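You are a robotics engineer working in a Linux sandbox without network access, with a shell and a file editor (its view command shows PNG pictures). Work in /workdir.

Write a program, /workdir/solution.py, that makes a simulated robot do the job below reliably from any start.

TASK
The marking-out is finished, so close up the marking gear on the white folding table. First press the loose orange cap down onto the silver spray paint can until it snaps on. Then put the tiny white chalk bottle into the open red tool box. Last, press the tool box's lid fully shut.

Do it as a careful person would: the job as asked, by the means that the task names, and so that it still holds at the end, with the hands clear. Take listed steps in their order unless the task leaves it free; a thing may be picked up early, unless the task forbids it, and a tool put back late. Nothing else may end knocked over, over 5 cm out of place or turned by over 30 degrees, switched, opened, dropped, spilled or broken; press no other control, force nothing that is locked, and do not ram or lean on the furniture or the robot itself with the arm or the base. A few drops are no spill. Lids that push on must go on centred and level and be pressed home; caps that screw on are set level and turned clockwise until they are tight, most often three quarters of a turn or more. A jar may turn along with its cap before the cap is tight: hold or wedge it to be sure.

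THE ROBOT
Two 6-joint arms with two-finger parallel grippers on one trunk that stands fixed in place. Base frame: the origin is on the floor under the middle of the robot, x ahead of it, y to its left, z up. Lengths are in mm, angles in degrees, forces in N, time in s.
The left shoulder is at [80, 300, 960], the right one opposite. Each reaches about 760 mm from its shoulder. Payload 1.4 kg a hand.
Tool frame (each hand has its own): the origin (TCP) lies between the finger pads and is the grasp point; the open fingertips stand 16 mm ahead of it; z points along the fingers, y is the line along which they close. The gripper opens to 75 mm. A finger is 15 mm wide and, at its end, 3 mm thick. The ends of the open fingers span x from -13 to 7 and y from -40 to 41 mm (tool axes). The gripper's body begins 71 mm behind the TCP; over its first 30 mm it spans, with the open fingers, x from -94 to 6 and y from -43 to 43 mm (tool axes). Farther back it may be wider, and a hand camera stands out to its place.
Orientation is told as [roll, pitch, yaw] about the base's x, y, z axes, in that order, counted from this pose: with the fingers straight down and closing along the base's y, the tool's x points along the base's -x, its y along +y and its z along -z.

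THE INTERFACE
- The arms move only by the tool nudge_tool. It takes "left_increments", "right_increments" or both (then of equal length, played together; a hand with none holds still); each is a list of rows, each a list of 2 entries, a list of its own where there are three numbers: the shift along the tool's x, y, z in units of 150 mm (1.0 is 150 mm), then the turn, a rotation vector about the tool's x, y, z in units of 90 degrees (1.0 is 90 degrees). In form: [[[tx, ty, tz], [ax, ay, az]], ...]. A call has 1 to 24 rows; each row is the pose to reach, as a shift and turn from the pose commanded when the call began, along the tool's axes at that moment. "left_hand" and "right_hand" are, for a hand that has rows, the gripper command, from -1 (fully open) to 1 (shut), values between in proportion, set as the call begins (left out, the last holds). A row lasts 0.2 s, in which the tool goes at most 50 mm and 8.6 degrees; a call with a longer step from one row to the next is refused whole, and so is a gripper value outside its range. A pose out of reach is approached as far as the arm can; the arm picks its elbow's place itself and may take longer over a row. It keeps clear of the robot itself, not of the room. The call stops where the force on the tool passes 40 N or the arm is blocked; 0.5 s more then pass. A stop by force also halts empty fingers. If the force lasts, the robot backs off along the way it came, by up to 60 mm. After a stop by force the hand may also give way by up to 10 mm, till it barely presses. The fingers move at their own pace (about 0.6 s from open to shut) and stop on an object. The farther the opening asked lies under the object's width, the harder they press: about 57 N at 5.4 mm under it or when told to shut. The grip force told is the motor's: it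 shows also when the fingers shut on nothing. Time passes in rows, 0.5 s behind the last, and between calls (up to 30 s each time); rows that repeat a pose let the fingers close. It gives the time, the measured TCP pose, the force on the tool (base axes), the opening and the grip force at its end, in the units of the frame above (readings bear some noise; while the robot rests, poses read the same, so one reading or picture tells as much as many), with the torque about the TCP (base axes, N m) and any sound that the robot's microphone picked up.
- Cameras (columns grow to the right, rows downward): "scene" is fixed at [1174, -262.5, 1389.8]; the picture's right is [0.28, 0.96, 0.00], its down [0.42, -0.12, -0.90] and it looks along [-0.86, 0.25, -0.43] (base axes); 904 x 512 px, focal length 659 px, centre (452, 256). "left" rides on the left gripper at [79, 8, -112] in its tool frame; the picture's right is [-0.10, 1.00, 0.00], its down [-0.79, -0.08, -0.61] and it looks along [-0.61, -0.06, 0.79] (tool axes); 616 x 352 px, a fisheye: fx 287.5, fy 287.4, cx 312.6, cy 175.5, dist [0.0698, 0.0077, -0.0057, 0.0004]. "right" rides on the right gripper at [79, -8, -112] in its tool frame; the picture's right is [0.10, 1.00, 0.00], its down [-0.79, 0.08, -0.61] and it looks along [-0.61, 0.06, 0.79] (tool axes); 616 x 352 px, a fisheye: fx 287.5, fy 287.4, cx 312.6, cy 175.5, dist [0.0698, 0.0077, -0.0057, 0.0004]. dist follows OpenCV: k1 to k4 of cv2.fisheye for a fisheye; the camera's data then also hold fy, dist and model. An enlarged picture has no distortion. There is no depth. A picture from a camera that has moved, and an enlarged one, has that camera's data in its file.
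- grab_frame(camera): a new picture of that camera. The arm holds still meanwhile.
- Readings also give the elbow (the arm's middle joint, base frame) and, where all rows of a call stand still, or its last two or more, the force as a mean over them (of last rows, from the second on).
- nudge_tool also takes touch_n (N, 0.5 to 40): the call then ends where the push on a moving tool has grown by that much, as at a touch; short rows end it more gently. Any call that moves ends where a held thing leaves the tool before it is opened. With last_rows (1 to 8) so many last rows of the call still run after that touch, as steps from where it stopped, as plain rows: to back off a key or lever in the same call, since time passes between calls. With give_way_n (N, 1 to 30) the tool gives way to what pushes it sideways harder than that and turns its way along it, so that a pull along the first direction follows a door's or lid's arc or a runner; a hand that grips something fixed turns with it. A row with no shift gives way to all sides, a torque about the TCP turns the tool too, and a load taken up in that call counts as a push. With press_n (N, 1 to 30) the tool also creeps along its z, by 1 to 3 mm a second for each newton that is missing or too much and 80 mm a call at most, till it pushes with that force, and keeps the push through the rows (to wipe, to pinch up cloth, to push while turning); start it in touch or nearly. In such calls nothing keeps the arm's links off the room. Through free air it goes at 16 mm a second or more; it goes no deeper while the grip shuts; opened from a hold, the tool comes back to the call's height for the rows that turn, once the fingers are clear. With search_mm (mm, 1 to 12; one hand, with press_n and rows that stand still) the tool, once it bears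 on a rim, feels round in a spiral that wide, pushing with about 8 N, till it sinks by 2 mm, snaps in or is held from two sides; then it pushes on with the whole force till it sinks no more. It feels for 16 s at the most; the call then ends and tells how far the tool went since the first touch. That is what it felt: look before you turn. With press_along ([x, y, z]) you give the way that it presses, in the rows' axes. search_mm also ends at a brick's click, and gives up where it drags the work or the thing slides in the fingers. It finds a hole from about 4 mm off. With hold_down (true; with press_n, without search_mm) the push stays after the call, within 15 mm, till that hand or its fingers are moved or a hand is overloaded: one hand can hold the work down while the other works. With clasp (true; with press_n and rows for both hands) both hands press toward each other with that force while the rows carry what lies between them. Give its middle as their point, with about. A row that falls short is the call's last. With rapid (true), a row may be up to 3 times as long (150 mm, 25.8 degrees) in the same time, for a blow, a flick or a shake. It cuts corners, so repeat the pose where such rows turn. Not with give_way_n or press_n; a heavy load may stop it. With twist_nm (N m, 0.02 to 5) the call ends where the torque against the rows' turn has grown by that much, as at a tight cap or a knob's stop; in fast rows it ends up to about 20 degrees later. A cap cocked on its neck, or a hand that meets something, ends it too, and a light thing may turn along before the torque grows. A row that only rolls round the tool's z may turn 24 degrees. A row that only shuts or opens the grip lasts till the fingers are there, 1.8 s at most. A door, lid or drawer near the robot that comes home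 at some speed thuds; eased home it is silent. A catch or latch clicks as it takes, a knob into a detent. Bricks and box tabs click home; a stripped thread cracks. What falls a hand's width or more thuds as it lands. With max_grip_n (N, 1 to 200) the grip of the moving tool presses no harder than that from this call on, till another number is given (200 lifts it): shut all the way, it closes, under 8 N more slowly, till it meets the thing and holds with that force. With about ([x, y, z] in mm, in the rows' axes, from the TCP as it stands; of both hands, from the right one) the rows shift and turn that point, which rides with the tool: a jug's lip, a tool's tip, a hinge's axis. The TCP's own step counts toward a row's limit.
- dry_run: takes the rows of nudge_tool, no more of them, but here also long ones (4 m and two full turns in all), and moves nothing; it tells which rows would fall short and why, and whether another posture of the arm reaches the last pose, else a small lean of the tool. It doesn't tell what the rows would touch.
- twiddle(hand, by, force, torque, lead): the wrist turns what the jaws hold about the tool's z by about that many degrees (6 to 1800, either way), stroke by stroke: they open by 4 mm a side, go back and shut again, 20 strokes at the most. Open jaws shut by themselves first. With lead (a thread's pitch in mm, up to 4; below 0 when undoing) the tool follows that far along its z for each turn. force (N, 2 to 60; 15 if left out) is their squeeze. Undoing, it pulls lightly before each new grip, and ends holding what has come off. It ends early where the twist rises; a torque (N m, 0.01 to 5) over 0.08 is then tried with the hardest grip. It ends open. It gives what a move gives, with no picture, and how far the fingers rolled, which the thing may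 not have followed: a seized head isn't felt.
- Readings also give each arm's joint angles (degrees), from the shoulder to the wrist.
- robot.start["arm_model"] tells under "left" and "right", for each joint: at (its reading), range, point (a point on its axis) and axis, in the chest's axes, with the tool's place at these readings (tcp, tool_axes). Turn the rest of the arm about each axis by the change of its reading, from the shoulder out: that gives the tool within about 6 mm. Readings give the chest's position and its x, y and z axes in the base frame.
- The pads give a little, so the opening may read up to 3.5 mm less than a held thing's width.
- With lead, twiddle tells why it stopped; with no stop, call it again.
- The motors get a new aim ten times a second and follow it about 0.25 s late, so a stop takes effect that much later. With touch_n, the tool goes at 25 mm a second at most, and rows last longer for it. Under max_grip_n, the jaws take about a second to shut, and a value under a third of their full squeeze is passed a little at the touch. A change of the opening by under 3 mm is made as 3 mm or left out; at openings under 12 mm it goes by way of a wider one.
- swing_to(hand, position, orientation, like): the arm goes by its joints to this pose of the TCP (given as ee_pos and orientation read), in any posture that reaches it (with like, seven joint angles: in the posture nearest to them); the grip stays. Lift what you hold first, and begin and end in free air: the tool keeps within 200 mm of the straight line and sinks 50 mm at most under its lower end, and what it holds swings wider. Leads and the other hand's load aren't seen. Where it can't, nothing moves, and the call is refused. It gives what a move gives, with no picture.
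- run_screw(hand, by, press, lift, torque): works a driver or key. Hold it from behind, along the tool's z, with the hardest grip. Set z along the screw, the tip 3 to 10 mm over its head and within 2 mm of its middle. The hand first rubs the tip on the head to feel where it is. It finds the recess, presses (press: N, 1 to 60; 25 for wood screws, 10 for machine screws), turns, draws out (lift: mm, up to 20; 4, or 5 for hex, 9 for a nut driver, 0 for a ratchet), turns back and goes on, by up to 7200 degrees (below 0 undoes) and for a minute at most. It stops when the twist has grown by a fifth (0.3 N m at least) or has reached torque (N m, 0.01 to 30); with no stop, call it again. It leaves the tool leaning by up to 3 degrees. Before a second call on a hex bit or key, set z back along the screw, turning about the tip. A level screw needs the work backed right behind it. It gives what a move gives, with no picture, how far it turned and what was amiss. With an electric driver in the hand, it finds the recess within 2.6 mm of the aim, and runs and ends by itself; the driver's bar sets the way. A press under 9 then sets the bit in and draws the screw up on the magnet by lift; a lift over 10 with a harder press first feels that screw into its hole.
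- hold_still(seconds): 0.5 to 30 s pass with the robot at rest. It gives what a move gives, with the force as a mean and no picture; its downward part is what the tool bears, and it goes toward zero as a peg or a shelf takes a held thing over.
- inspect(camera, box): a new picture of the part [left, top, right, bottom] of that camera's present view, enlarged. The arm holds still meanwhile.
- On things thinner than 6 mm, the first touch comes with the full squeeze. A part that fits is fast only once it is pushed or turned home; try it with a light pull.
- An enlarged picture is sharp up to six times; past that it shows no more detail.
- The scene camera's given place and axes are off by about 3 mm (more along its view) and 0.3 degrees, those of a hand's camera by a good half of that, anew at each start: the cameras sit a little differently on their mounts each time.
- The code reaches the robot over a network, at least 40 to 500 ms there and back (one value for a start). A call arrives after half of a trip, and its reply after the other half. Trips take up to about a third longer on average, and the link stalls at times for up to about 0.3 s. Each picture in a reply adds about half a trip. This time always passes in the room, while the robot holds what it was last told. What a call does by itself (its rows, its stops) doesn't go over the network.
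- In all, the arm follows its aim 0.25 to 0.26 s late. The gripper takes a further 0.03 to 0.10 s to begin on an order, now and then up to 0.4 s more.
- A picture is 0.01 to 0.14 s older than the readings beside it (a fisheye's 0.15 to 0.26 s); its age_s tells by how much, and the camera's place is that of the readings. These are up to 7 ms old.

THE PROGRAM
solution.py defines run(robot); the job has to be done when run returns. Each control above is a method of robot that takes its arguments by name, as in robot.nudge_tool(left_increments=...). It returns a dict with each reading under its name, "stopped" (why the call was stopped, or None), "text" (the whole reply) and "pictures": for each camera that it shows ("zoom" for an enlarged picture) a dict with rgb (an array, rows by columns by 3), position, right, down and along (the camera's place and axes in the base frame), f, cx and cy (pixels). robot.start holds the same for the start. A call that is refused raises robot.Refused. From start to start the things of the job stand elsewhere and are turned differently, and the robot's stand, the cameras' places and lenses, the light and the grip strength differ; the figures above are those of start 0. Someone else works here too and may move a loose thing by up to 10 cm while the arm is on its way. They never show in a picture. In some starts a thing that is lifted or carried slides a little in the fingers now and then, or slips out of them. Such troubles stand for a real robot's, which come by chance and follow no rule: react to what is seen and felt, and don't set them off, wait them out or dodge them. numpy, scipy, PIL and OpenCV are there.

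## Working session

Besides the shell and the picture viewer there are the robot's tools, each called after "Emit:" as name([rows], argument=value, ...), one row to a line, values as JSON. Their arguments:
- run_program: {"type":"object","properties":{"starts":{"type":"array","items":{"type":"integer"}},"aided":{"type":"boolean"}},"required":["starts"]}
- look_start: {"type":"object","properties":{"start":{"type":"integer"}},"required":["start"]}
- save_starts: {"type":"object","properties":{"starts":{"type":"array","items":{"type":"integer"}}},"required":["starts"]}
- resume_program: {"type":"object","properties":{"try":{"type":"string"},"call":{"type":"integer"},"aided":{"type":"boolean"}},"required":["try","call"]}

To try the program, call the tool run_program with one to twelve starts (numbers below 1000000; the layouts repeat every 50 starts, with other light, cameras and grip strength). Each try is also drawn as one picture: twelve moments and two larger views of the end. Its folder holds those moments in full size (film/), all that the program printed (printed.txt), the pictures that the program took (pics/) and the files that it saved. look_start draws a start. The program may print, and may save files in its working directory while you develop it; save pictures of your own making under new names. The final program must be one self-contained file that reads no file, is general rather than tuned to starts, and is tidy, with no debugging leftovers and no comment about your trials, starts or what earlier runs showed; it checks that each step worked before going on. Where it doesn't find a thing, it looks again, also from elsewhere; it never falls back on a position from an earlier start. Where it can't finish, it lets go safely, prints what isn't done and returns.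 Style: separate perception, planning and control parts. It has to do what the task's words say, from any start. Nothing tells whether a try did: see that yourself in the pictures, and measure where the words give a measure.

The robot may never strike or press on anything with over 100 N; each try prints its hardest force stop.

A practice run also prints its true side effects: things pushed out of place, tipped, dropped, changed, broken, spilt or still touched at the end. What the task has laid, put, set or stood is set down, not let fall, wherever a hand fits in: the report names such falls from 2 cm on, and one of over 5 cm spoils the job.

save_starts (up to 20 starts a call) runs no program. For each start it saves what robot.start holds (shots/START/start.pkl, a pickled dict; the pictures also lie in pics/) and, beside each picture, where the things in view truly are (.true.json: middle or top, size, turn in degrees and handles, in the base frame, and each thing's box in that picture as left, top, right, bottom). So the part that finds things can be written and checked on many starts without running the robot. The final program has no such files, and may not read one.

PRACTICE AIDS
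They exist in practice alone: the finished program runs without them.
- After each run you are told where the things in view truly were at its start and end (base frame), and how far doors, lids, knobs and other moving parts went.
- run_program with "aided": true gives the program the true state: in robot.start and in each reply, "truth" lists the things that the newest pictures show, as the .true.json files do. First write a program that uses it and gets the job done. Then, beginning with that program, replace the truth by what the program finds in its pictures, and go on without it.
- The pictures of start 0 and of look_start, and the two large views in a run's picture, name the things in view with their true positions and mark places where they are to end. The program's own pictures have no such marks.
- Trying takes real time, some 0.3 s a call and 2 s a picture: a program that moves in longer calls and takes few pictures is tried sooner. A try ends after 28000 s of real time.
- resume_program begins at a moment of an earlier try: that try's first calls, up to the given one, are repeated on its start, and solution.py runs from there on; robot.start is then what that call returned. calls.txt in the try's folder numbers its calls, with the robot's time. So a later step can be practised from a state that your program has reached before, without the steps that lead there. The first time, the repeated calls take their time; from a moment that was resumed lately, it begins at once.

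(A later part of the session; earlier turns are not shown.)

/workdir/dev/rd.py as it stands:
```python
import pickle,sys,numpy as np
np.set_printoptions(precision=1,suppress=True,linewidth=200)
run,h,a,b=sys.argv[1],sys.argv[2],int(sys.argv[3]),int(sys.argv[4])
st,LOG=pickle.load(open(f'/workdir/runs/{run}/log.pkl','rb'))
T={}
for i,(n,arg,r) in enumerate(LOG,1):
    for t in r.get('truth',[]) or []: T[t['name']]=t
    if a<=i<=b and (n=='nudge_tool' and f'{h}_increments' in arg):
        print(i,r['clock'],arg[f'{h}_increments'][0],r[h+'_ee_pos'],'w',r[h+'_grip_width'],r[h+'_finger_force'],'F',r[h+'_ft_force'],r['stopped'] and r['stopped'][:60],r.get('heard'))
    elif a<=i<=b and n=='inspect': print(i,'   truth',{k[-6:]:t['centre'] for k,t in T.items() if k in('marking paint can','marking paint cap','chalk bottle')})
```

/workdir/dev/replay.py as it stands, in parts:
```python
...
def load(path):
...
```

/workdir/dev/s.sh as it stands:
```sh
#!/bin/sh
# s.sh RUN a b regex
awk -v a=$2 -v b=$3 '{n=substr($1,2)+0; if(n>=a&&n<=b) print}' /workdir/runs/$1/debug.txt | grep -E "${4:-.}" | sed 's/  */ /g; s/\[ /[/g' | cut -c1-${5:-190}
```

Emit:
run_program(starts=[302,359], aided=true)

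```text
start 302: the program ran to its end; ended at 427 s after 257 calls; force stops 0; side effects: chalk bottle was let fall 2 cm into its place; picture: runs/048_start302/film.png
truly, at the start (base frame, mm): marking paint can middle [345.0, 56.0, 842.0], turned -84.0 degrees; chalk bottle middle [392.0, -140.0, 777.0], turned -44.0 degrees; tool box middle [568.0, -98.0, 801.0], turned 91.0 degrees; tool box lid middle [393.0, -101.0, 957.0], turned to 105.0 degrees (shut 0.0, open 105.0); delivery note middle [420.0, 290.0, 740.0], its own corners [[346.0, 131.0, 740.0], [552.0, 175.0, 740.0], [494.0, 449.0, 740.0], [288.0, 405.0, 740.0]], 100% lying open; travel mug lid middle [600.0, 415.0, 938.0], turned 0.0 degrees; travel mug middle [600.0, 415.0, 833.0], turned 0.0 degrees; marking paint cap middle [260.0, 50.0, 768.0], turned 0.0 degrees; screw box middle [530.0, -510.0, 775.0], turned -4.0 degrees; site radio volume dial middle [814.0, -267.0, 838.0], turned to 0.0 degrees (shut 0.0, open 120.0); screw box middle [412.0, -510.0, 775.0], turned -4.0 degrees; white screw carton middle [472.0, -565.0, 875.0], turned -4.0 degrees; site radio middle [850.0, -197.0, 782.0], turned 0.0 degrees; site radio tuning dial middle [886.0, -267.0, 838.0], turned to 0.0 degrees (shut 0.0, open 180.0); folding plan table middle [578.0, 617.0, 370.0], turned 0.0 degrees; mobile phone middle [830.0, -20.0, 744.0], turned 75.0 degrees
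truly, at the end (base frame, mm): marking paint can middle [338.0, 73.0, 842.0], turned -74.0 degrees; tool box middle [584.0, -96.0, 801.0], turned 92.0 degrees; tool box lid middle [585.0, -96.0, 907.0], turned to -0.0 degrees (shut 0.0, open 105.0); marking paint cap middle [338.0, 73.0, 933.0], turned -89.0 degrees; delivery note middle [420.0, 292.0, 740.0], its own corners [[348.0, 132.0, 740.0], [553.0, 178.0, 740.0], [492.0, 452.0, 740.0], [287.0, 406.0, 740.0]], 100% lying open; travel mug lid middle [600.0, 415.0, 938.0], turned 0.0 degrees; screw box middle [412.0, -510.0, 775.0], turned -4.0 degrees; white screw carton middle [472.0, -565.0, 875.0], turned -4.0 degrees; travel mug middle [600.0, 415.0, 833.0], turned 0.0 degrees; screw box middle [530.0, -510.0, 775.0], turned -4.0 degrees
truly, parts that move: tool box lid turns from 0 (shut) to 105 (open) degrees: 105 at the start, 0 to 105 on the way, -0 at the end; site radio volume dial turns from 0 (shut) to 120 (open) degrees: 0 at the start, 0 to 0 on the way, 0 at the end; site radio tuning dial turns from 0 (shut) to 180 (open) degrees: 0 at the start, 0 to 0 on the way, 0 at the end; orange carton back flap turns from 0 (shut) to 200 (open) degrees: 118 at the start, 118 to 118 on the way, 118 at the end

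start 359: the program ran to its end; ended at 364 s after 219 calls; force stops 0; side effects: none; picture: runs/048_start359/film.png
truly, at the start (base frame, mm): marking paint can middle [443.0, 15.0, 842.0], turned -1.0 degrees; chalk bottle middle [397.0, -60.0, 777.0], turned -163.0 degrees; tool box middle [666.0, -36.0, 801.0], turned 83.0 degrees; tool box lid middle [492.0, -16.0, 957.0], turned to 105.0 degrees (shut 0.0, open 105.0); delivery note middle [520.0, 340.0, 740.0], its own corners [[446.0, 181.0, 740.0], [652.0, 225.0, 740.0], [594.0, 499.0, 740.0], [388.0, 455.0, 740.0]], 100% lying open; marking paint cap middle [360.0, 100.0, 768.0], turned 0.0 degrees; white screw carton middle [572.0, -515.0, 875.0], turned -4.0 degrees; travel mug lid middle [700.0, 465.0, 938.0], turned 0.0 degrees; travel mug middle [700.0, 465.0, 833.0], turned 0.0 degrees
truly, at the end (base frame, mm): marking paint can middle [405.0, 29.0, 842.0], turned -3.0 degrees; tool box middle [683.0, -35.0, 801.0], turned 83.0 degrees; tool box lid middle [684.0, -35.0, 907.0], turned to -0.0 degrees (shut 0.0, open 105.0); marking paint cap middle [405.0, 29.0, 933.0], turned 29.0 degrees; delivery note middle [520.0, 340.0, 740.0], its own corners [[446.0, 181.0, 740.0], [652.0, 225.0, 740.0], [594.0, 499.0, 740.0], [388.0, 455.0, 740.0]], 100% lying open; white screw carton middle [572.0, -515.0, 875.0], turned -4.0 degrees
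truly, parts that move: tool box lid turns from 0 (shut) to 105 (open) degrees: 105 at the start, -0 to 105 on the way, -0 at the end; site radio tuning dial turns from 0 (shut) to 180 (open) degrees: 0 at the start, 0 to 0 on the way, 0 at the end; site radio volume dial turns from 0 (shut) to 120 (open) degrees: 0 at the start, 0 to 0 on the way, 0 at the end; orange carton back flap turns from 0 (shut) to 200 (open) degrees: 118 at the start, 118 to 118 on the way, 118 at the end
shut_lid: the right hand was stopped: stopped in row 7 (right hand): the held thing left the tool; the commanded pose is now the measured one
```

```bash
cd /workdir; ls runs | tail -8; diff -rq src_v10 src; grep -n "def check_hold" -A12 src/60_job.py; ls dev; grep -c "EVENT.*left the tool" runs/048_start302/debug.txt runs/048_start359/debug.txt
```

```text
047_start202
047_start209
047_start214
047_start302
047_start309
047_start359
048_start302
048_start359
Files src_v10/20_shapes.py and src/20_shapes.py differ
Files src_v10/40_planning.py and src/40_planning.py differ
Files src_v10/50_control.py and src/50_control.py differ
Files src_v10/60_job.py and src/60_job.py differ
155:    def check_hold(self, hand):
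156-        """Make sure that the hand has its thing. Else let go of whatever tip of it the fingers have caught."""
157-        thing = self.scene.held
158-        if hand.opening < thing.least_hold:
159-            thing.put(hand.pose @ hand.grasp).rest_on(TABLE_Z)
160-            self.scene.held, hand.grasp, hand.load = None, None, 0.0
161-            self.scene.lose(thing)
162-            if hand.opening > 3:
163-                hand.set_opening(hand.grip.opening)
164-            raise Trouble(f"the {thing.name} is not in the fingers")
165-
166-    def pick_up(self, thing, goals):
167-        """Take a thing in a way that lets it be lowered onto one of the goals. Returns whether there is one."""
body.py
cal.py
cal2.py
capcrops.py
core.py
dbg.py
dbg2.py
dev_off.py
drop.py
e1.py
e2.py
e3.py
e4.py
e5.py
e6.py
e7.py
e8.py
e_lid.py
ed.py
errs.py
hollow.py
hollow2.py
inject.py
jumps.py
kin.py
lidpull.py
mkinj.sh
mkres.sh
oor.py
ov.py
p1.py
p2.py
p3.py
pics.py
rd.py
reg.py
regcmp.py
regtest.py
replay.py
res.py
rev.py
rev2.py
rev3.py
rev4.py
rev5.py
rev6.py
rev7.py
s.sh
sheet.py
t1.py
t2.py
t3.py
t4.py
t_box.py
tr.py
variants.py
w.py
x1.py
x2.py
x3.py
x4.py
x5.py
x6.py
x7.py
x8.py
x_probe.py
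runs/048_start302/debug.txt:0
runs/048_start359/debug.txt:1
```

```bash
cd /workdir; cat dev/mkres.sh; cat dev/res.py
```

```text
#!/bin/sh
cd /workdir && (cat src/[1-6]*.py dev/dbg.py dev/res.py; echo "RESUME=('$1',$2)"; cat $3) > solution.py && python -m py_compile solution.py
def resumed(robot,run,n):
    import pickle
    d='/workdir/runs/'+run; st,log=pickle.load(open(d+'/log.pkl','rb')); SN=pickle.load(open(d+'/snaps.pkl','rb')); CAL=pickle.load(open(d+'/cal.pkl','rb'))
    class R:
        start=st; Refused=robot.Refused
        def __getattr__(s,k): return getattr(robot,k)
    job=Job(R()); sc=job.scene
    for _,_,r in [(0,0,st)]+log[:n]:
        for t in r.get('truth',[]) or []: TRUTH[t['name']]=t
        job.link.sounds+=str(r.get('heard') or '')
    for i,tag,name,state,views in SN:
        if i<=n and tag!='held':
            t=[t for t in sc.things if t.name==name][0]; t.state=state.copy(); sc.lost.discard(t)
    k=max(i for i in CAL if i<=n and len(CAL[i][0])==3)
    for c,e in zip([job.fixed]+[h.calibration for h in job.hands],CAL[k][0]): c.errors=e; c.doubt=c.drift*4
    if 'CappedCan' in CAL[k][1]: sc.join_cap_and_can()
    job.link.call('hold_still',seconds=0.5)
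    for h in job.hands:
        h.command=h.stated_pose
        h.nudge([h.STILL])
    return job
def lidang(T):
    b=T['tool box']; R=rotation([0,0,b['yaw']+90]); v=R.T@(np.array(T['tool box lid']['centre'])-b['centre'])+[0,0,61]-HINGE
    return np.degrees(np.arctan2(v[2],-v[0]))-21.6
def _run(robot):
    experiment(resumed(robot,*RESUME))
```

```bash
cd /workdir; cat > dev/hybrid.py <<'E'

# ---- development only: answer the first calls from an earlier try's log, then go on live ----
_run1=_run
def _run(robot):
    st,log=_pickle.load(open('/workdir/runs/'+RESUME[0]+'/log.pkl','rb')); log=log[:RESUME[1]]
    class R:
        start=st; Refused=robot.Refused
        def __getattr__(s,name):
            def f(**a):
                if log:
                    e=log.pop(0); assert e[0]==name,(len(log),e[0],name); return e[2]
                return getattr(robot,name)(**a)
            return f
    _run1(R())
E
cat > dev/mkhyb.sh <<'E'
#!/bin/sh
cd /workdir && (cat src/[1-6]*.py dev/dbg.py dev/hybrid.py; echo "RESUME=('$1',$2)") > solution.py && python -m py_compile solution.py
E
chmod +x dev/mkhyb.sh; dev/mkhyb.sh 047_start359 26
```

```text
(no output)
```

Emit:
resume_program(try="047_start359", call=26, aided=true)

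```text
start 359: the program ran to its end; ended at 543 s after 292 calls; force stops 0; side effects: none; picture: runs/049_start359/film.png
truly, at the start (base frame, mm): marking paint can middle [443.0, 15.0, 842.0], turned -1.0 degrees; chalk bottle middle [397.0, -60.0, 777.0], turned -163.0 degrees; tool box middle [666.0, -36.0, 801.0], turned 83.0 degrees; tool box lid middle [492.0, -16.0, 957.0], turned to 105.0 degrees (shut 0.0, open 105.0); delivery note middle [520.0, 340.0, 740.0], its own corners [[446.0, 181.0, 740.0], [652.0, 225.0, 740.0], [594.0, 499.0, 740.0], [388.0, 455.0, 740.0]], 100% lying open; marking paint cap middle [360.0, 100.0, 768.0], turned 0.0 degrees; white screw carton middle [572.0, -515.0, 875.0], turned -4.0 degrees; travel mug lid middle [700.0, 465.0, 938.0], turned 0.0 degrees; travel mug middle [700.0, 465.0, 833.0], turned 0.0 degrees
truly, at the end (base frame, mm): marking paint can middle [422.0, 17.0, 842.0], turned -5.0 degrees; tool box middle [683.0, -34.0, 801.0], turned 84.0 degrees; tool box lid middle [684.0, -34.0, 907.0], turned to -0.0 degrees (shut 0.0, open 105.0); marking paint cap middle [422.0, 17.0, 933.0], turned -60.0 degrees; delivery note middle [520.0, 340.0, 740.0], its own corners [[446.0, 181.0, 740.0], [652.0, 225.0, 740.0], [594.0, 499.0, 740.0], [388.0, 455.0, 740.0]], 100% lying open; white screw carton middle [572.0, -515.0, 875.0], turned -4.0 degrees
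truly, parts that move: tool box lid turns from 0 (shut) to 105 (open) degrees: 105 at the start, -0 to 105 on the way, -0 at the end; site radio tuning dial turns from 0 (shut) to 180 (open) degrees: 0 at the start, 0 to 0 on the way, 0 at the end; site radio volume dial turns from 0 (shut) to 120 (open) degrees: 0 at the start, 0 to 0 on the way, 0 at the end; orange carton back flap turns from 0 (shut) to 200 (open) degrees: 118 at the start, 118 to 118 on the way, 118 at the end
cap_can: the left hand was stopped: stopped in row 7 (left hand): the held thing left the tool; the commanded pose is now the measured one
cap_can: the cap could not be brought to its place as it was held
cap_can: the cap could not be brought to its place as it was held
shut_lid: the right hand was stopped: stopped in row 6 (right hand): the held thing left the tool; the commanded pose is now the measured one
```

```bash
cd /workdir; dev/s.sh 049_start359 26 200 'EVENT|grip|plan|place|found|joint' 170 | head -50; dev/mkhyb.sh 047_start302 25
```

```text
[26 41s] EVENT None stopped in row 7 (left hand): the held thing left the tool; the commanded pose is now the measured one
[27 41s] grip left_hand -1.0 74.6 0.1 [441.8, 15.1, 932.8]
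[38 117s] found can [422.5 14.6 740. 0. 0. ] err [0.5 -3.4 0.5] 0.62(0.9) 0.46(0.7) 0.46(0.7)
[38 125s] plan left [26.5] Grip(height=38, shallow=0, opening=75.0, force=40, back=60, up=0) [362. 95.9 778. ] z[0.26, -0.72, -0.64]
[38 134s] plan right [22.6] Grip(height=38, shallow=0, opening=75.0, force=40, back=60, up=0) [362. 95.9 778. ] z[0.59, 0.49, -0.64]
[41 134s] grip left_hand -1.0 74.6 0.0 [344.1, 232.9, 1007.0]
[53 138s] grip left_hand 1.0 66.4 36.1 [357.9, 101.1, 777.1]
[57 140s] joint cap [357.8 95.1 759.1 -1. 0.7] err [3.2 -4.4 0.1] 0.94(0.1) 0.77(0.9) 0.92(0.9)
[57 140s] place 30.4 [[1. 0. 0. 363.1]
[62 142s] joint cap [362.6 142.7 764.3 0.2 0.2] err [3.7 -5.4 0.3] 0.00(0.0) 0.77(0.9) 0.89(1.0)
[67 144s] joint cap [362.7 145.2 752.9 0.1 0.4] err [3.8 -4.9 0.9] 0.00(0.0) 0.75(0.9) 0.93(0.9)
[71 146s] joint cap [363.5 144.9 746.8 0.2 0.2] err [3.6 -5.2 0.8] 0.00(0.0) 0.73(0.9) 0.93(0.9)
[73 146s] grip left_hand -1.0 75.0 0.0 [358.8, 151.1, 774.6]
[86 161s] plan left [26.4] Grip(height=38, shallow=0, opening=75.0, force=40, back=60, up=0) [364.5 145. 778. ] z[0.32, -0.69, -0.64]
[86 165s] plan right [29.0] Grip(height=38, shallow=0, opening=75.0, force=40, back=60, up=0) [364.5 145. 778. ] z[0.44, 0.63, -0.64]
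[89 165s] grip right_hand -1.0 75.0 0.0 [270.5, -239.2, 999.5]
[107 169s] grip right_hand 1.0 66.2 36.4 [364.1, 137.6, 768.4]
[111 171s] joint cap [365.3 137.9 751.1 -1.7 0.3] err [3.4 -5.3 -0.9] 0.98(0.3) 0.98(0.6) 0.87(0.8)
[111 171s] place 33.1 [[1. 0. 0. 327.8]
[116 173s] joint cap [328.7 129.3 765. 0.3 0.3] err [1.9 -2.8 0. ] 0.95(0.3) 0.96(0.4) 0.89(0.8)
[124 175s] joint cap [329.5 129.9 752.9 0. -0.4] err [1.3 -3.1 -0.1] 1.04(0.3) 1.03(0.4) 0.86(0.8)
[131 177s] joint cap [328.8 129.2 745.6 0. 0.1] err [1.9 -2.8 -0.4] 1.06(0.2) 1.02(0.3) 0.87(0.8)
[133 177s] grip right_hand -1.0 75.0 0.0 [331.4, 122.0, 766.9]
[147 198s] plan left [25.6] Grip(height=38, shallow=0, opening=75.0, force=40, back=60, up=0) [330.1 129.9 778. ] z[0.2, -0.74, -0.64]
[147 204s] plan right [29.0] Grip(height=38, shallow=0, opening=75.0, force=40, back=60, up=0) [330.1 129.9 778. ] z[0.44, 0.63, -0.64]
[150 204s] grip right_hand -1.0 75.0 0.0 [276.0, -235.7, 1003.8]
[167 209s] grip right_hand 1.0 65.9 36.2 [330.9, 122.4, 768.7]
[171 210s] joint cap [330.7 124.2 753.7 -1. 0.3] err [1.9 -4.3 -0.3] 1.00(0.3) 0.97(0.4) 0.87(0.8)
[171 210s] place 28.0 [[0.5 0.9 0. 423.5]
[175 213s] joint cap [377.9 20.4 966.8 0. 0.4] err [0.1 -3.6 0.8] 0.82(0.7) 0.83(0.8) 0.68(0.8)
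[180 215s] joint cap [426.1 11.2 959.7 0.1 -0.4] err [0.9 -4.8 -0.3] 0.71(0.8) 0.88(0.7) 0.76(0.8)
[188 218s] joint cap [422.1 11.6 930.5 -0.1 0.7] err [0.5 -4.4 0.5] 0.82(0.8) 0.84(0.7) 0.77(0.8)
[196 220s] joint cap [422.1 13.2 912.8 0. 0.3] err [1.3 -4.9 0.8] 0.93(0.7) 0.87(0.6) 0.76(0.8)
```

Emit:
resume_program(try="047_start302", call=25, aided=true)

```text
start 302: the program ran to its end; ended at 642 s after 376 calls; force stops 0; side effects: marking can was pushed out of place; marking can is still touched; marking can/cap is still touched; chalk bottle was let fall 2 cm into its place; picture: runs/050_start302/film.png
truly, at the start (base frame, mm): marking paint can middle [345.0, 56.0, 842.0], turned -84.0 degrees; chalk bottle middle [392.0, -140.0, 777.0], turned -44.0 degrees; tool box middle [568.0, -98.0, 801.0], turned 91.0 degrees; tool box lid middle [393.0, -101.0, 957.0], turned to 105.0 degrees (shut 0.0, open 105.0); delivery note middle [420.0, 290.0, 740.0], its own corners [[346.0, 131.0, 740.0], [552.0, 175.0, 740.0], [494.0, 449.0, 740.0], [288.0, 405.0, 740.0]], 100% lying open; travel mug lid middle [600.0, 415.0, 938.0], turned 0.0 degrees; travel mug middle [600.0, 415.0, 833.0], turned 0.0 degrees; marking paint cap middle [260.0, 50.0, 768.0], turned 0.0 degrees; screw box middle [530.0, -510.0, 775.0], turned -4.0 degrees; site radio volume dial middle [814.0, -267.0, 838.0], turned to 0.0 degrees (shut 0.0, open 120.0); screw box middle [412.0, -510.0, 775.0], turned -4.0 degrees; white screw carton middle [472.0, -565.0, 875.0], turned -4.0 degrees; site radio middle [850.0, -197.0, 782.0], turned 0.0 degrees; site radio tuning dial middle [886.0, -267.0, 838.0], turned to 0.0 degrees (shut 0.0, open 180.0); folding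 plan table middle [578.0, 617.0, 370.0], turned 0.0 degrees; mobile phone middle [830.0, -20.0, 744.0], turned 75.0 degrees
truly, at the end (base frame, mm): marking paint can middle [201.0, -323.0, 1015.0], turned -134.0 degrees; tool box middle [603.0, -90.0, 801.0], turned 91.0 degrees; tool box lid middle [604.0, -90.0, 907.0], turned to -0.0 degrees (shut 0.0, open 105.0); marking paint cap middle [251.0, -313.0, 1091.0], turned -137.0 degrees; delivery note middle [420.0, 290.0, 740.0], its own corners [[346.0, 131.0, 740.0], [552.0, 175.0, 740.0], [494.0, 449.0, 740.0], [288.0, 405.0, 740.0]], 100% lying open; travel mug lid middle [600.0, 415.0, 938.0], turned 0.0 degrees; screw box middle [412.0, -510.0, 775.0], turned -4.0 degrees; white screw carton middle [472.0, -565.0, 875.0], turned -4.0 degrees; travel mug middle [600.0, 415.0, 833.0], turned 0.0 degrees; screw box middle [530.0, -510.0, 775.0], turned -4.0 degrees
truly, parts that move: tool box lid turns from 0 (shut) to 105 (open) degrees: 105 at the start, -0 to 105 on the way, -0 at the end; site radio volume dial turns from 0 (shut) to 120 (open) degrees: 0 at the start, 0 to 0 on the way, 0 at the end; site radio tuning dial turns from 0 (shut) to 180 (open) degrees: 0 at the start, 0 to 0 on the way, 0 at the end; orange carton back flap turns from 0 (shut) to 200 (open) degrees: 118 at the start, 118 to 118 on the way, 118 at the end
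cap_can: the right hand was stopped: stopped in row 8 (right hand): the held thing left the tool; the commanded pose is now the measured one
return_can: the right hand is held up by something
return_can: the right hand is held up by something
return_can: the right hand is held up by something
return_can: the right hand is held up by something
return_can: the right hand is held up by something
return_can: the right hand is held up by something
Stopped: it went wrong too often. Not done: leave the can in its place.
```

```bash
cd /workdir; dev/s.sh 050_start302 25 420 'EVENT|grip|plan|place|found' 150 | cut -c1-150 | tail -52
```

```text
[25 38s] EVENT None stopped in row 8 (right hand): the held thing left the tool; the commanded pose is now the measured one
[26 38s] grip right_hand -1.0 74.8 0.2 [342.6, 65.8, 944.6]
[35 95s] found can [340.7 40.1 740. 0. 0. ] err [3.7 -1.9 0.5] 0.68(1.0) 0.47(1.0) 0.43(0.5)
[35 97s] plan left [19.9] Grip(height=145, shallow=0, opening=75.0, force=40, back=60, up=0) [340.7 40.2 885. ] z[0.71, 0.0, -0.71]
[35 98s] plan right [19.5] Grip(height=145, shallow=0, opening=75.0, force=40, back=60, up=0) [340.7 40.2 885. ] z[0.71, 0.0, -0.71]
[38 98s] grip left_hand -1.0 75.0 0.0 [336.1, 227.7, 1007.3]
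[51 102s] grip left_hand 1.0 65.2 40.5 [332.9, 37.1, 887.5]
[55 107s] found bottle [394.2 -141.2 740. 0. 0. ] err [2.2 -1.2 0.5] 0.15(0.5) 0.55(1.0) 0.60(1.0)
[55 108s] place 31.3 [[1. 0. 0. 319.6]
[77 113s] grip left_hand -1.0 75.0 0.1 [308.8, 122.7, 890.1]
[89 131s] plan left [18.6] Grip(height=38, shallow=0, opening=75.0, force=40, back=60, up=0) [257.7 48.1 778. ] z[-0.07, 0.25, -0.97]
[89 132s] plan right [27.4] Grip(height=38, shallow=0, opening=75.0, force=40, back=60, up=0) [257.7 48.1 778. ] z[0.0, 0.77, -0.64]
[91 132s] grip right_hand -1.0 74.8 0.0 [202.5, -226.4, 1008.4]
[107 136s] grip right_hand 1.0 66.5 36.9 [247.0, 57.9, 785.4]
[111 138s] place 26.8 [[0. 1. 0. 313.7]
[131 148s] found bottle [397.3 -144.3 740. 0. 0. ] err [5.3 -4.3 0.5] 0.43(0.5) 0.32(0.9) 0.23(0.3)
[139 149s] EVENT snap None
[141 149s] grip right_hand -1.0 75.0 0.2 [309.2, 132.2, 949.6]
[145 151s] plan left [-200.0] Grip(height=42, shallow=0, opening=55, force=15, back=44, up=0) None
[145 153s] plan right [-200.0] Grip(height=42, shallow=0, opening=55, force=15, back=44, up=0) None
[145 155s] plan left [14.5] Grip(height=67, shallow=3, opening=44, force=15, back=0, up=25.0) [394.7 -143.5 808. ] z[0.85, -0.4, -0.34]
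[145 158s] plan right [7.9] Grip(height=67, shallow=3, opening=44, force=15, back=0, up=25.0) [394.4 -144.2 808. ] z[0.93, -0.16, -0.34]
[145 160s] plan left [13.6] Grip(height=67, shallow=10, opening=36, force=15, back=0, up=25.0) [389.5 -139.3 810.4] z[0.77, -0.54, -0.34]
[145 162s] plan right [9.8] Grip(height=67, shallow=10, opening=36, force=15, back=0, up=25.0) [388.1 -142.3 810.4] z[0.91, -0.24, -0.34]
[149 162s] grip left_hand -0.17 44.0 0.0 [256.3, 327.1, 1068.6]
[164 168s] grip left_hand 1.0 21.1 13.3 [382.8, -143.3, 814.9]
[168 173s] place 17.6 [[0.5 0.9 -0.1 577.3]
[195 190s] grip left_hand -0.17 44.0 0.1 [561.3, 14.9, 822.8]
[199 193s] plan left [-783.2] [428.3 94.2 1018.5] z[-0.86, -0.09, -0.5][587.9 93.2 986.6] z[-0.99, -0.11, -0.05][724.3 95.6 868.5] z[-0.97, -0.0, -0.2
[199 193s] plan right [-829.6] [430.1 -299.7 1018.5] z[-0.86, 0.09, -0.5][589.7 -297.2 986.6] z[-0.99, 0.1, -0.05][726.2 -298.4 868.5] z[-0.97, -0.0, 
[199 193s] plan left [19.7] [367.2 -100.3 949.3] z[0.93, -0.34, -0.16][566. -99.4 947.5] z[0.68, -0.34, -0.66][539. -85.8 973.7] z[0.68, -0.34, -0.66]
[199 193s] plan right [25.0] [367.3 -143. 950.7] z[0.94, 0.0, -0.34][568. -142.1 949.3] z[0.45, 0.0, -0.89][549.8 -142.2 985. ] z[0.45, 0.0, -0.89]
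[202 194s] grip right_hand -0.2 44.9 0.1 [263.6, -317.7, 1072.1]
[211 195s] grip right_hand 1.0 20.7 10.4 [366.7, -146.0, 949.4]
[218 196s] EVENT click None
[218 196s] grip right_hand -0.2 45.4 0.2 [584.5, -136.0, 950.2]
[223 197s] plan left [31.4] [593. 48.7 936.6] z[0.59, -0.39, -0.71]
[223 198s] plan right [31.3] [639.7 -226.3 936.6] z[0.67, 0.23, -0.71]
[226 198s] grip left_hand 1.0 0.0 39.0 [258.6, 329.5, 1066.6]
[244 201s] plan left [25.9] Grip(height=145, shallow=0, opening=75.0, force=40, back=60, up=0) [314.4 129.1 885. ] z[0.23, -0.88, -0.42]
[244 201s] plan right [31.8] Grip(height=145, shallow=0, opening=75.0, force=40, back=60, up=0) [314.4 129.1 885. ] z[0.31, 0.85, -0.42]
[246 201s] grip right_hand -1.0 75.0 0.1 [257.2, -319.0, 1062.4]
[260 205s] grip right_hand 1.0 65.0 40.9 [305.7, 138.6, 890.6]
[264 206s] place 31.8 [[1. 0. 0. 338.3]
[282 211s] place 27.0 [[1. 0. 0. 358.3]
[303 215s] place 20.5 [[1. 0.1 0. 338.3]
[322 222s] place 15.5 [[1. -0.2 0. 338.3]
[342 230s] place 8.9 [[1. 0.2 0. 338.3]
[361 236s] place 1.3 [[1. -0.2 0. 338.3]
[374 240s] place 18.3 [[1. 0.2 0. 314.7]
[382 244s] place 8.0 [[1. 0.2 0. 314.7]
[390 247s] place -0.8 [[1. -0.2 0. 314.7]
```

View /workdir/runs/050_start302/film.png

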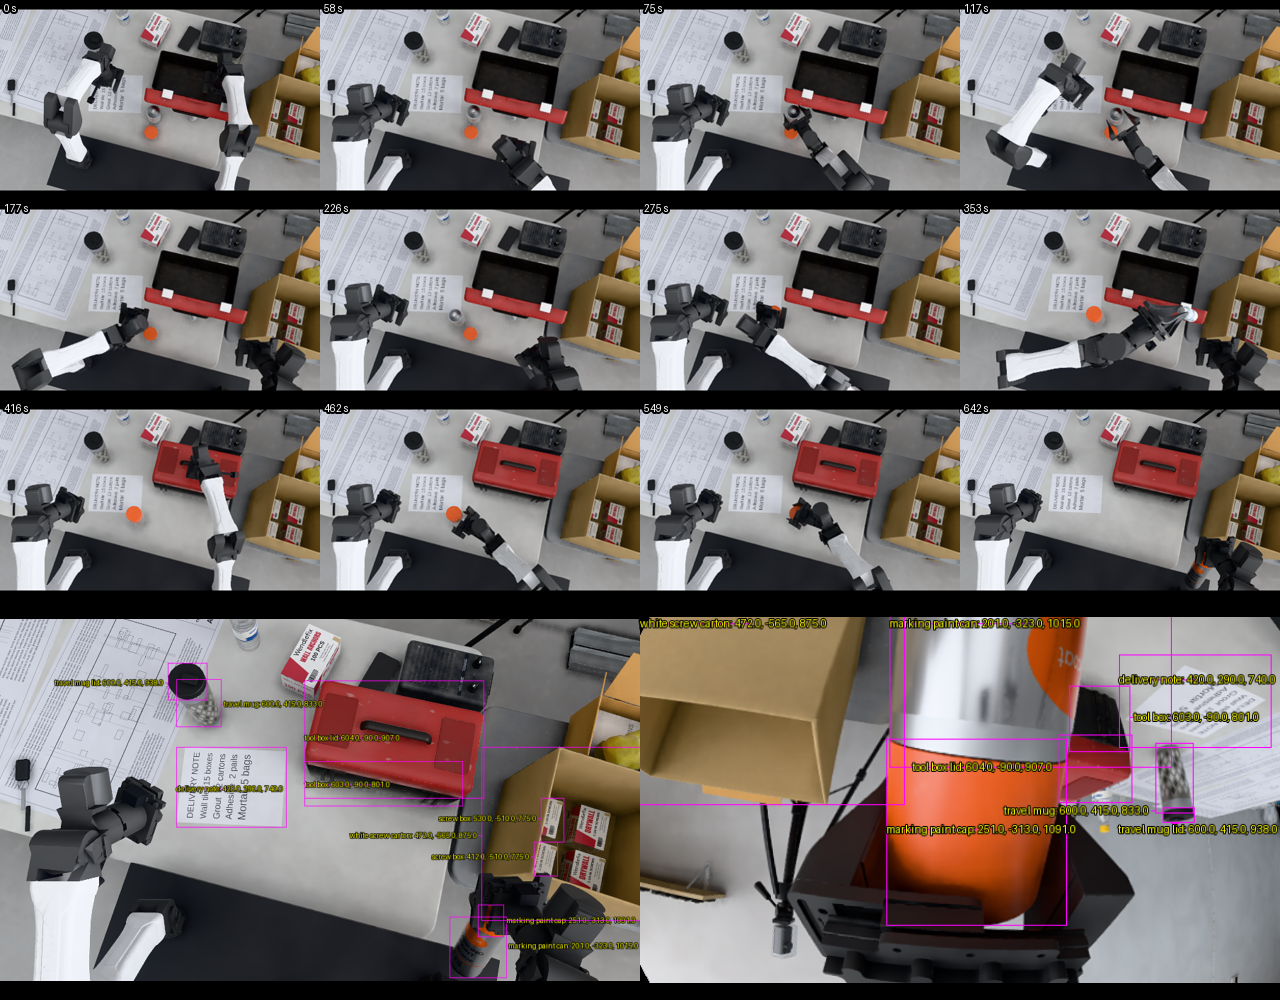

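```bash
cd /workdir; python dev/rd.py 050_start302 right 244 302 | cut -c1-170; dev/s.sh 050_start302 258 284 'held|joint' 150;  python - <<'E'
import pickle,numpy as np
st,LOG=pickle.load(open('/workdir/runs/050_start302/log.pkl','rb'))
for i,(n,a,r) in enumerate(LOG,1):
    if 'reach' in r['text']: print(i,[l for l in r['text'].split('\n') if 'reach' in l])
for i in range(259,272):
    n,a,r=LOG[i-1]
    if n=='nudge_tool' and 'right_increments' in a: print(i,(np.array(a['right_increments'][1])*[[150],[90]]).round(1).tolist(),r['right_joint angles'],r['right_orientation'])
E
```

```text
246 453.8 1 [257.2, -319.0, 1062.4] w 75.0 0.1 F [1.2, -0.2, 0.8] None None
247 457.8 17 [281.6, 71.1, 916.0] w 75.0 0.0 F [-1.2, -1.4, 1.5] None None
248 458.6 1 [281.7, 72.2, 912.9] w 75.0 0.0 F [0.4, -0.9, 3.4] None None
249    truth {'nt can': [309.0, 132.0, 842.0], 'bottle': [594.0, 2.0, 761.0], 'nt cap': [309.0, 132.0, 933.0]}
252 462.2 5 [291.2, 105.2, 903.6] w 75.0 0.1 F [-3.8, -5.9, 2.2] None None
253 463.1 1 [293.7, 108.3, 905.7] w 75.0 0.0 F [-1.5, -4.8, 2.8] None None
254    truth {'nt can': [309.0, 132.0, 842.0], 'bottle': [594.0, 2.0, 761.0], 'nt cap': [309.0, 132.0, 933.0]}
257 467.2 5 [302.4, 135.5, 891.3] w 75.0 0.1 F [-2.2, -5.0, 1.8] None None
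258 468.0 1 [303.9, 137.3, 889.6] w 75.0 0.1 F [-0.6, -1.8, 0.8] None None
259 468.7 1 [304.1, 137.4, 889.5] w 75.0 0.1 F [-2.6, -4.8, 2.8] None None
260 469.9 1 [305.7, 138.6, 890.6] w 65.0 40.9 F [-0.5, -2.5, 2.9] None None
261 472.3 9 [309.2, 144.9, 934.6] w 63.1 30.7 F [-0.2, 0.1, 0.1] None None
262    truth {'nt can': [303.0, 123.0, 843.0], 'bottle': [594.0, 2.0, 761.0], 'nt cap': [304.0, 123.0, 934.0]}
265 474.8 3 [331.7, 95.6, 933.5] w 63.0 40.3 F [2.1, 5.1, 0.4] None None
266 475.8 2 [331.4, 91.1, 932.5] w 63.0 40.3 F [2.4, 5.2, 0.1] None None
267    truth {'nt can': [324.0, 72.0, 843.0], 'bottle': [594.0, 2.0, 761.0], 'nt cap': [324.0, 71.0, 934.0]}
270 478.8 3 [336.8, 95.5, 932.5] w 63.0 40.0 F [-4.2, -2.0, 2.8] None None
271 479.7 2 [337.8, 96.0, 931.7] w 63.0 40.6 F [-2.1, -2.1, 2.8] None None
272 481.1 4 [336.3, 97.7, 934.5] w 63.0 40.4 F [-0.1, 0.0, -4.3] None None
273    truth {'nt can': [329.0, 76.0, 843.0], 'bottle': [594.0, 2.0, 761.0], 'nt cap': [330.0, 76.0, 934.0]}
276 484.6 5 [334.5, 96.4, 1003.6] w 63.0 40.1 F [0.5, -0.4, -8.4] None None
278 489.8 13 [280.4, -122.2, 1005.9] w 62.9 39.7 F [-2.0, -1.8, -9.0] None None
279 490.6 1 [277.9, -123.9, 1010.5] w 62.9 39.7 F [0.8, 0.5, -7.4] None None
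280    truth {'nt can': [203.0, -156.0, 986.0], 'bottle': [594.0, 2.0, 761.0], 'nt cap': [275.0, -124.0, 1031.0]}
285 497.4 12 [357.0, 51.7, 932.1] w 63.0 39.4 F [0.8, -0.2, 2.4] None None
286 498.4 2 [356.0, 52.1, 931.3] w 63.0 40.0 F [-2.4, -3.1, 1.3] None None
287    truth {'nt can': [349.0, 28.0, 843.0], 'bottle': [594.0, 2.0, 761.0], 'nt cap': [351.0, 30.0, 934.0]}
290 500.9 3 [359.9, 59.6, 932.0] w 63.0 40.4 F [-3.0, -2.3, 0.2] None None
291 501.9 2 [359.8, 59.6, 930.7] w 63.0 39.7 F [-4.9, -4.4, 3.9] None None
292 503.3 4 [359.7, 60.4, 933.5] w 63.0 39.9 F [-1.2, -0.4, -4.5] None None
293    truth {'nt can': [354.0, 37.0, 843.0], 'bottle': [594.0, 2.0, 761.0], 'nt cap': [354.0, 38.0, 934.0]}
296 506.4 5 [357.8, 58.2, 1003.3] w 63.0 39.9 F [-0.3, -0.1, -9.4] None None
299 513.5 15 [276.9, -126.9, 1013.0] w 62.9 39.6 F [-5.6, -3.3, -9.1] None None
300 514.3 1 [274.4, -126.8, 1013.3] w 62.9 40.0 F [1.4, 0.7, -4.7] None None
301    truth {'nt can': [191.0, -125.0, 991.0], 'bottle': [594.0, 2.0, 761.0], 'nt cap': [271.0, -126.0, 1034.0]}
[264 206s] held can [307.5 118.4 777.9 -0.2 0.5] err [4.5 -4.6 37.4] 0.82(0.2)
[269 208s] held can [325.1 70. 777.3 2.3 0.3] err [1.1 -2. 36.8] 0.79(0.2)
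[275 209s] held can [329.1 75.2 774.6 2.7 0.6] err [0.1 -0.8 34.1] 0.80(0.2)
[282 211s] held can [156.3 -189. 953.2 -24.5 54.3] err [-46.7 -33. 69.7] 0.87(0.2)
259 [[-0.2, -0.7, 0.5], [0.1, 0.1, -0.0]] [56.3, 22.8, 0.0, 124.7, -32.6, 75.5, -2.9] [8.4, -65.6, 63.1]
260 [[0, 0, 0], [0, 0, 0]] [56.4, 22.9, 0.0, 124.4, -32.4, 75.9, -2.9] [8.0, -65.7, 63.1]
261 [[-63.3, 2.1, -13.6], [-0.4, -7.0, -1.6]] [56.2, 18.1, 0.0, 121.8, -28.4, 75.1, -3.0] [7.4, -69.0, 64.3]
265 [[16.0, -43.2, -43.7], [0.2, 0.5, -0.9]] [48.2, 13.7, 0.0, 128.6, -30.4, 67.0, -6.1] [7.6, -69.7, 64.7]
266 [[17.6, -1.9, -5.1], [0.7, 3.1, 0.8]] [47.9, 13.1, 0.0, 129.3, -30.1, 66.8, -6.8] [6.2, -69.5, 66.1]
270 [[-8.9, -4.7, 11.5], [-0.1, -3.5, -0.6]] [47.7, 14.6, 0.0, 129.1, -33.2, 66.7, -6.0] [7.2, -71.1, 64.9]
271 [[24.7, -2.9, -1.3], [1.0, 3.9, 1.2]] [47.6, 15.0, 0.0, 129.1, -33.9, 66.6, -6.0] [6.9, -71.4, 65.1]
```

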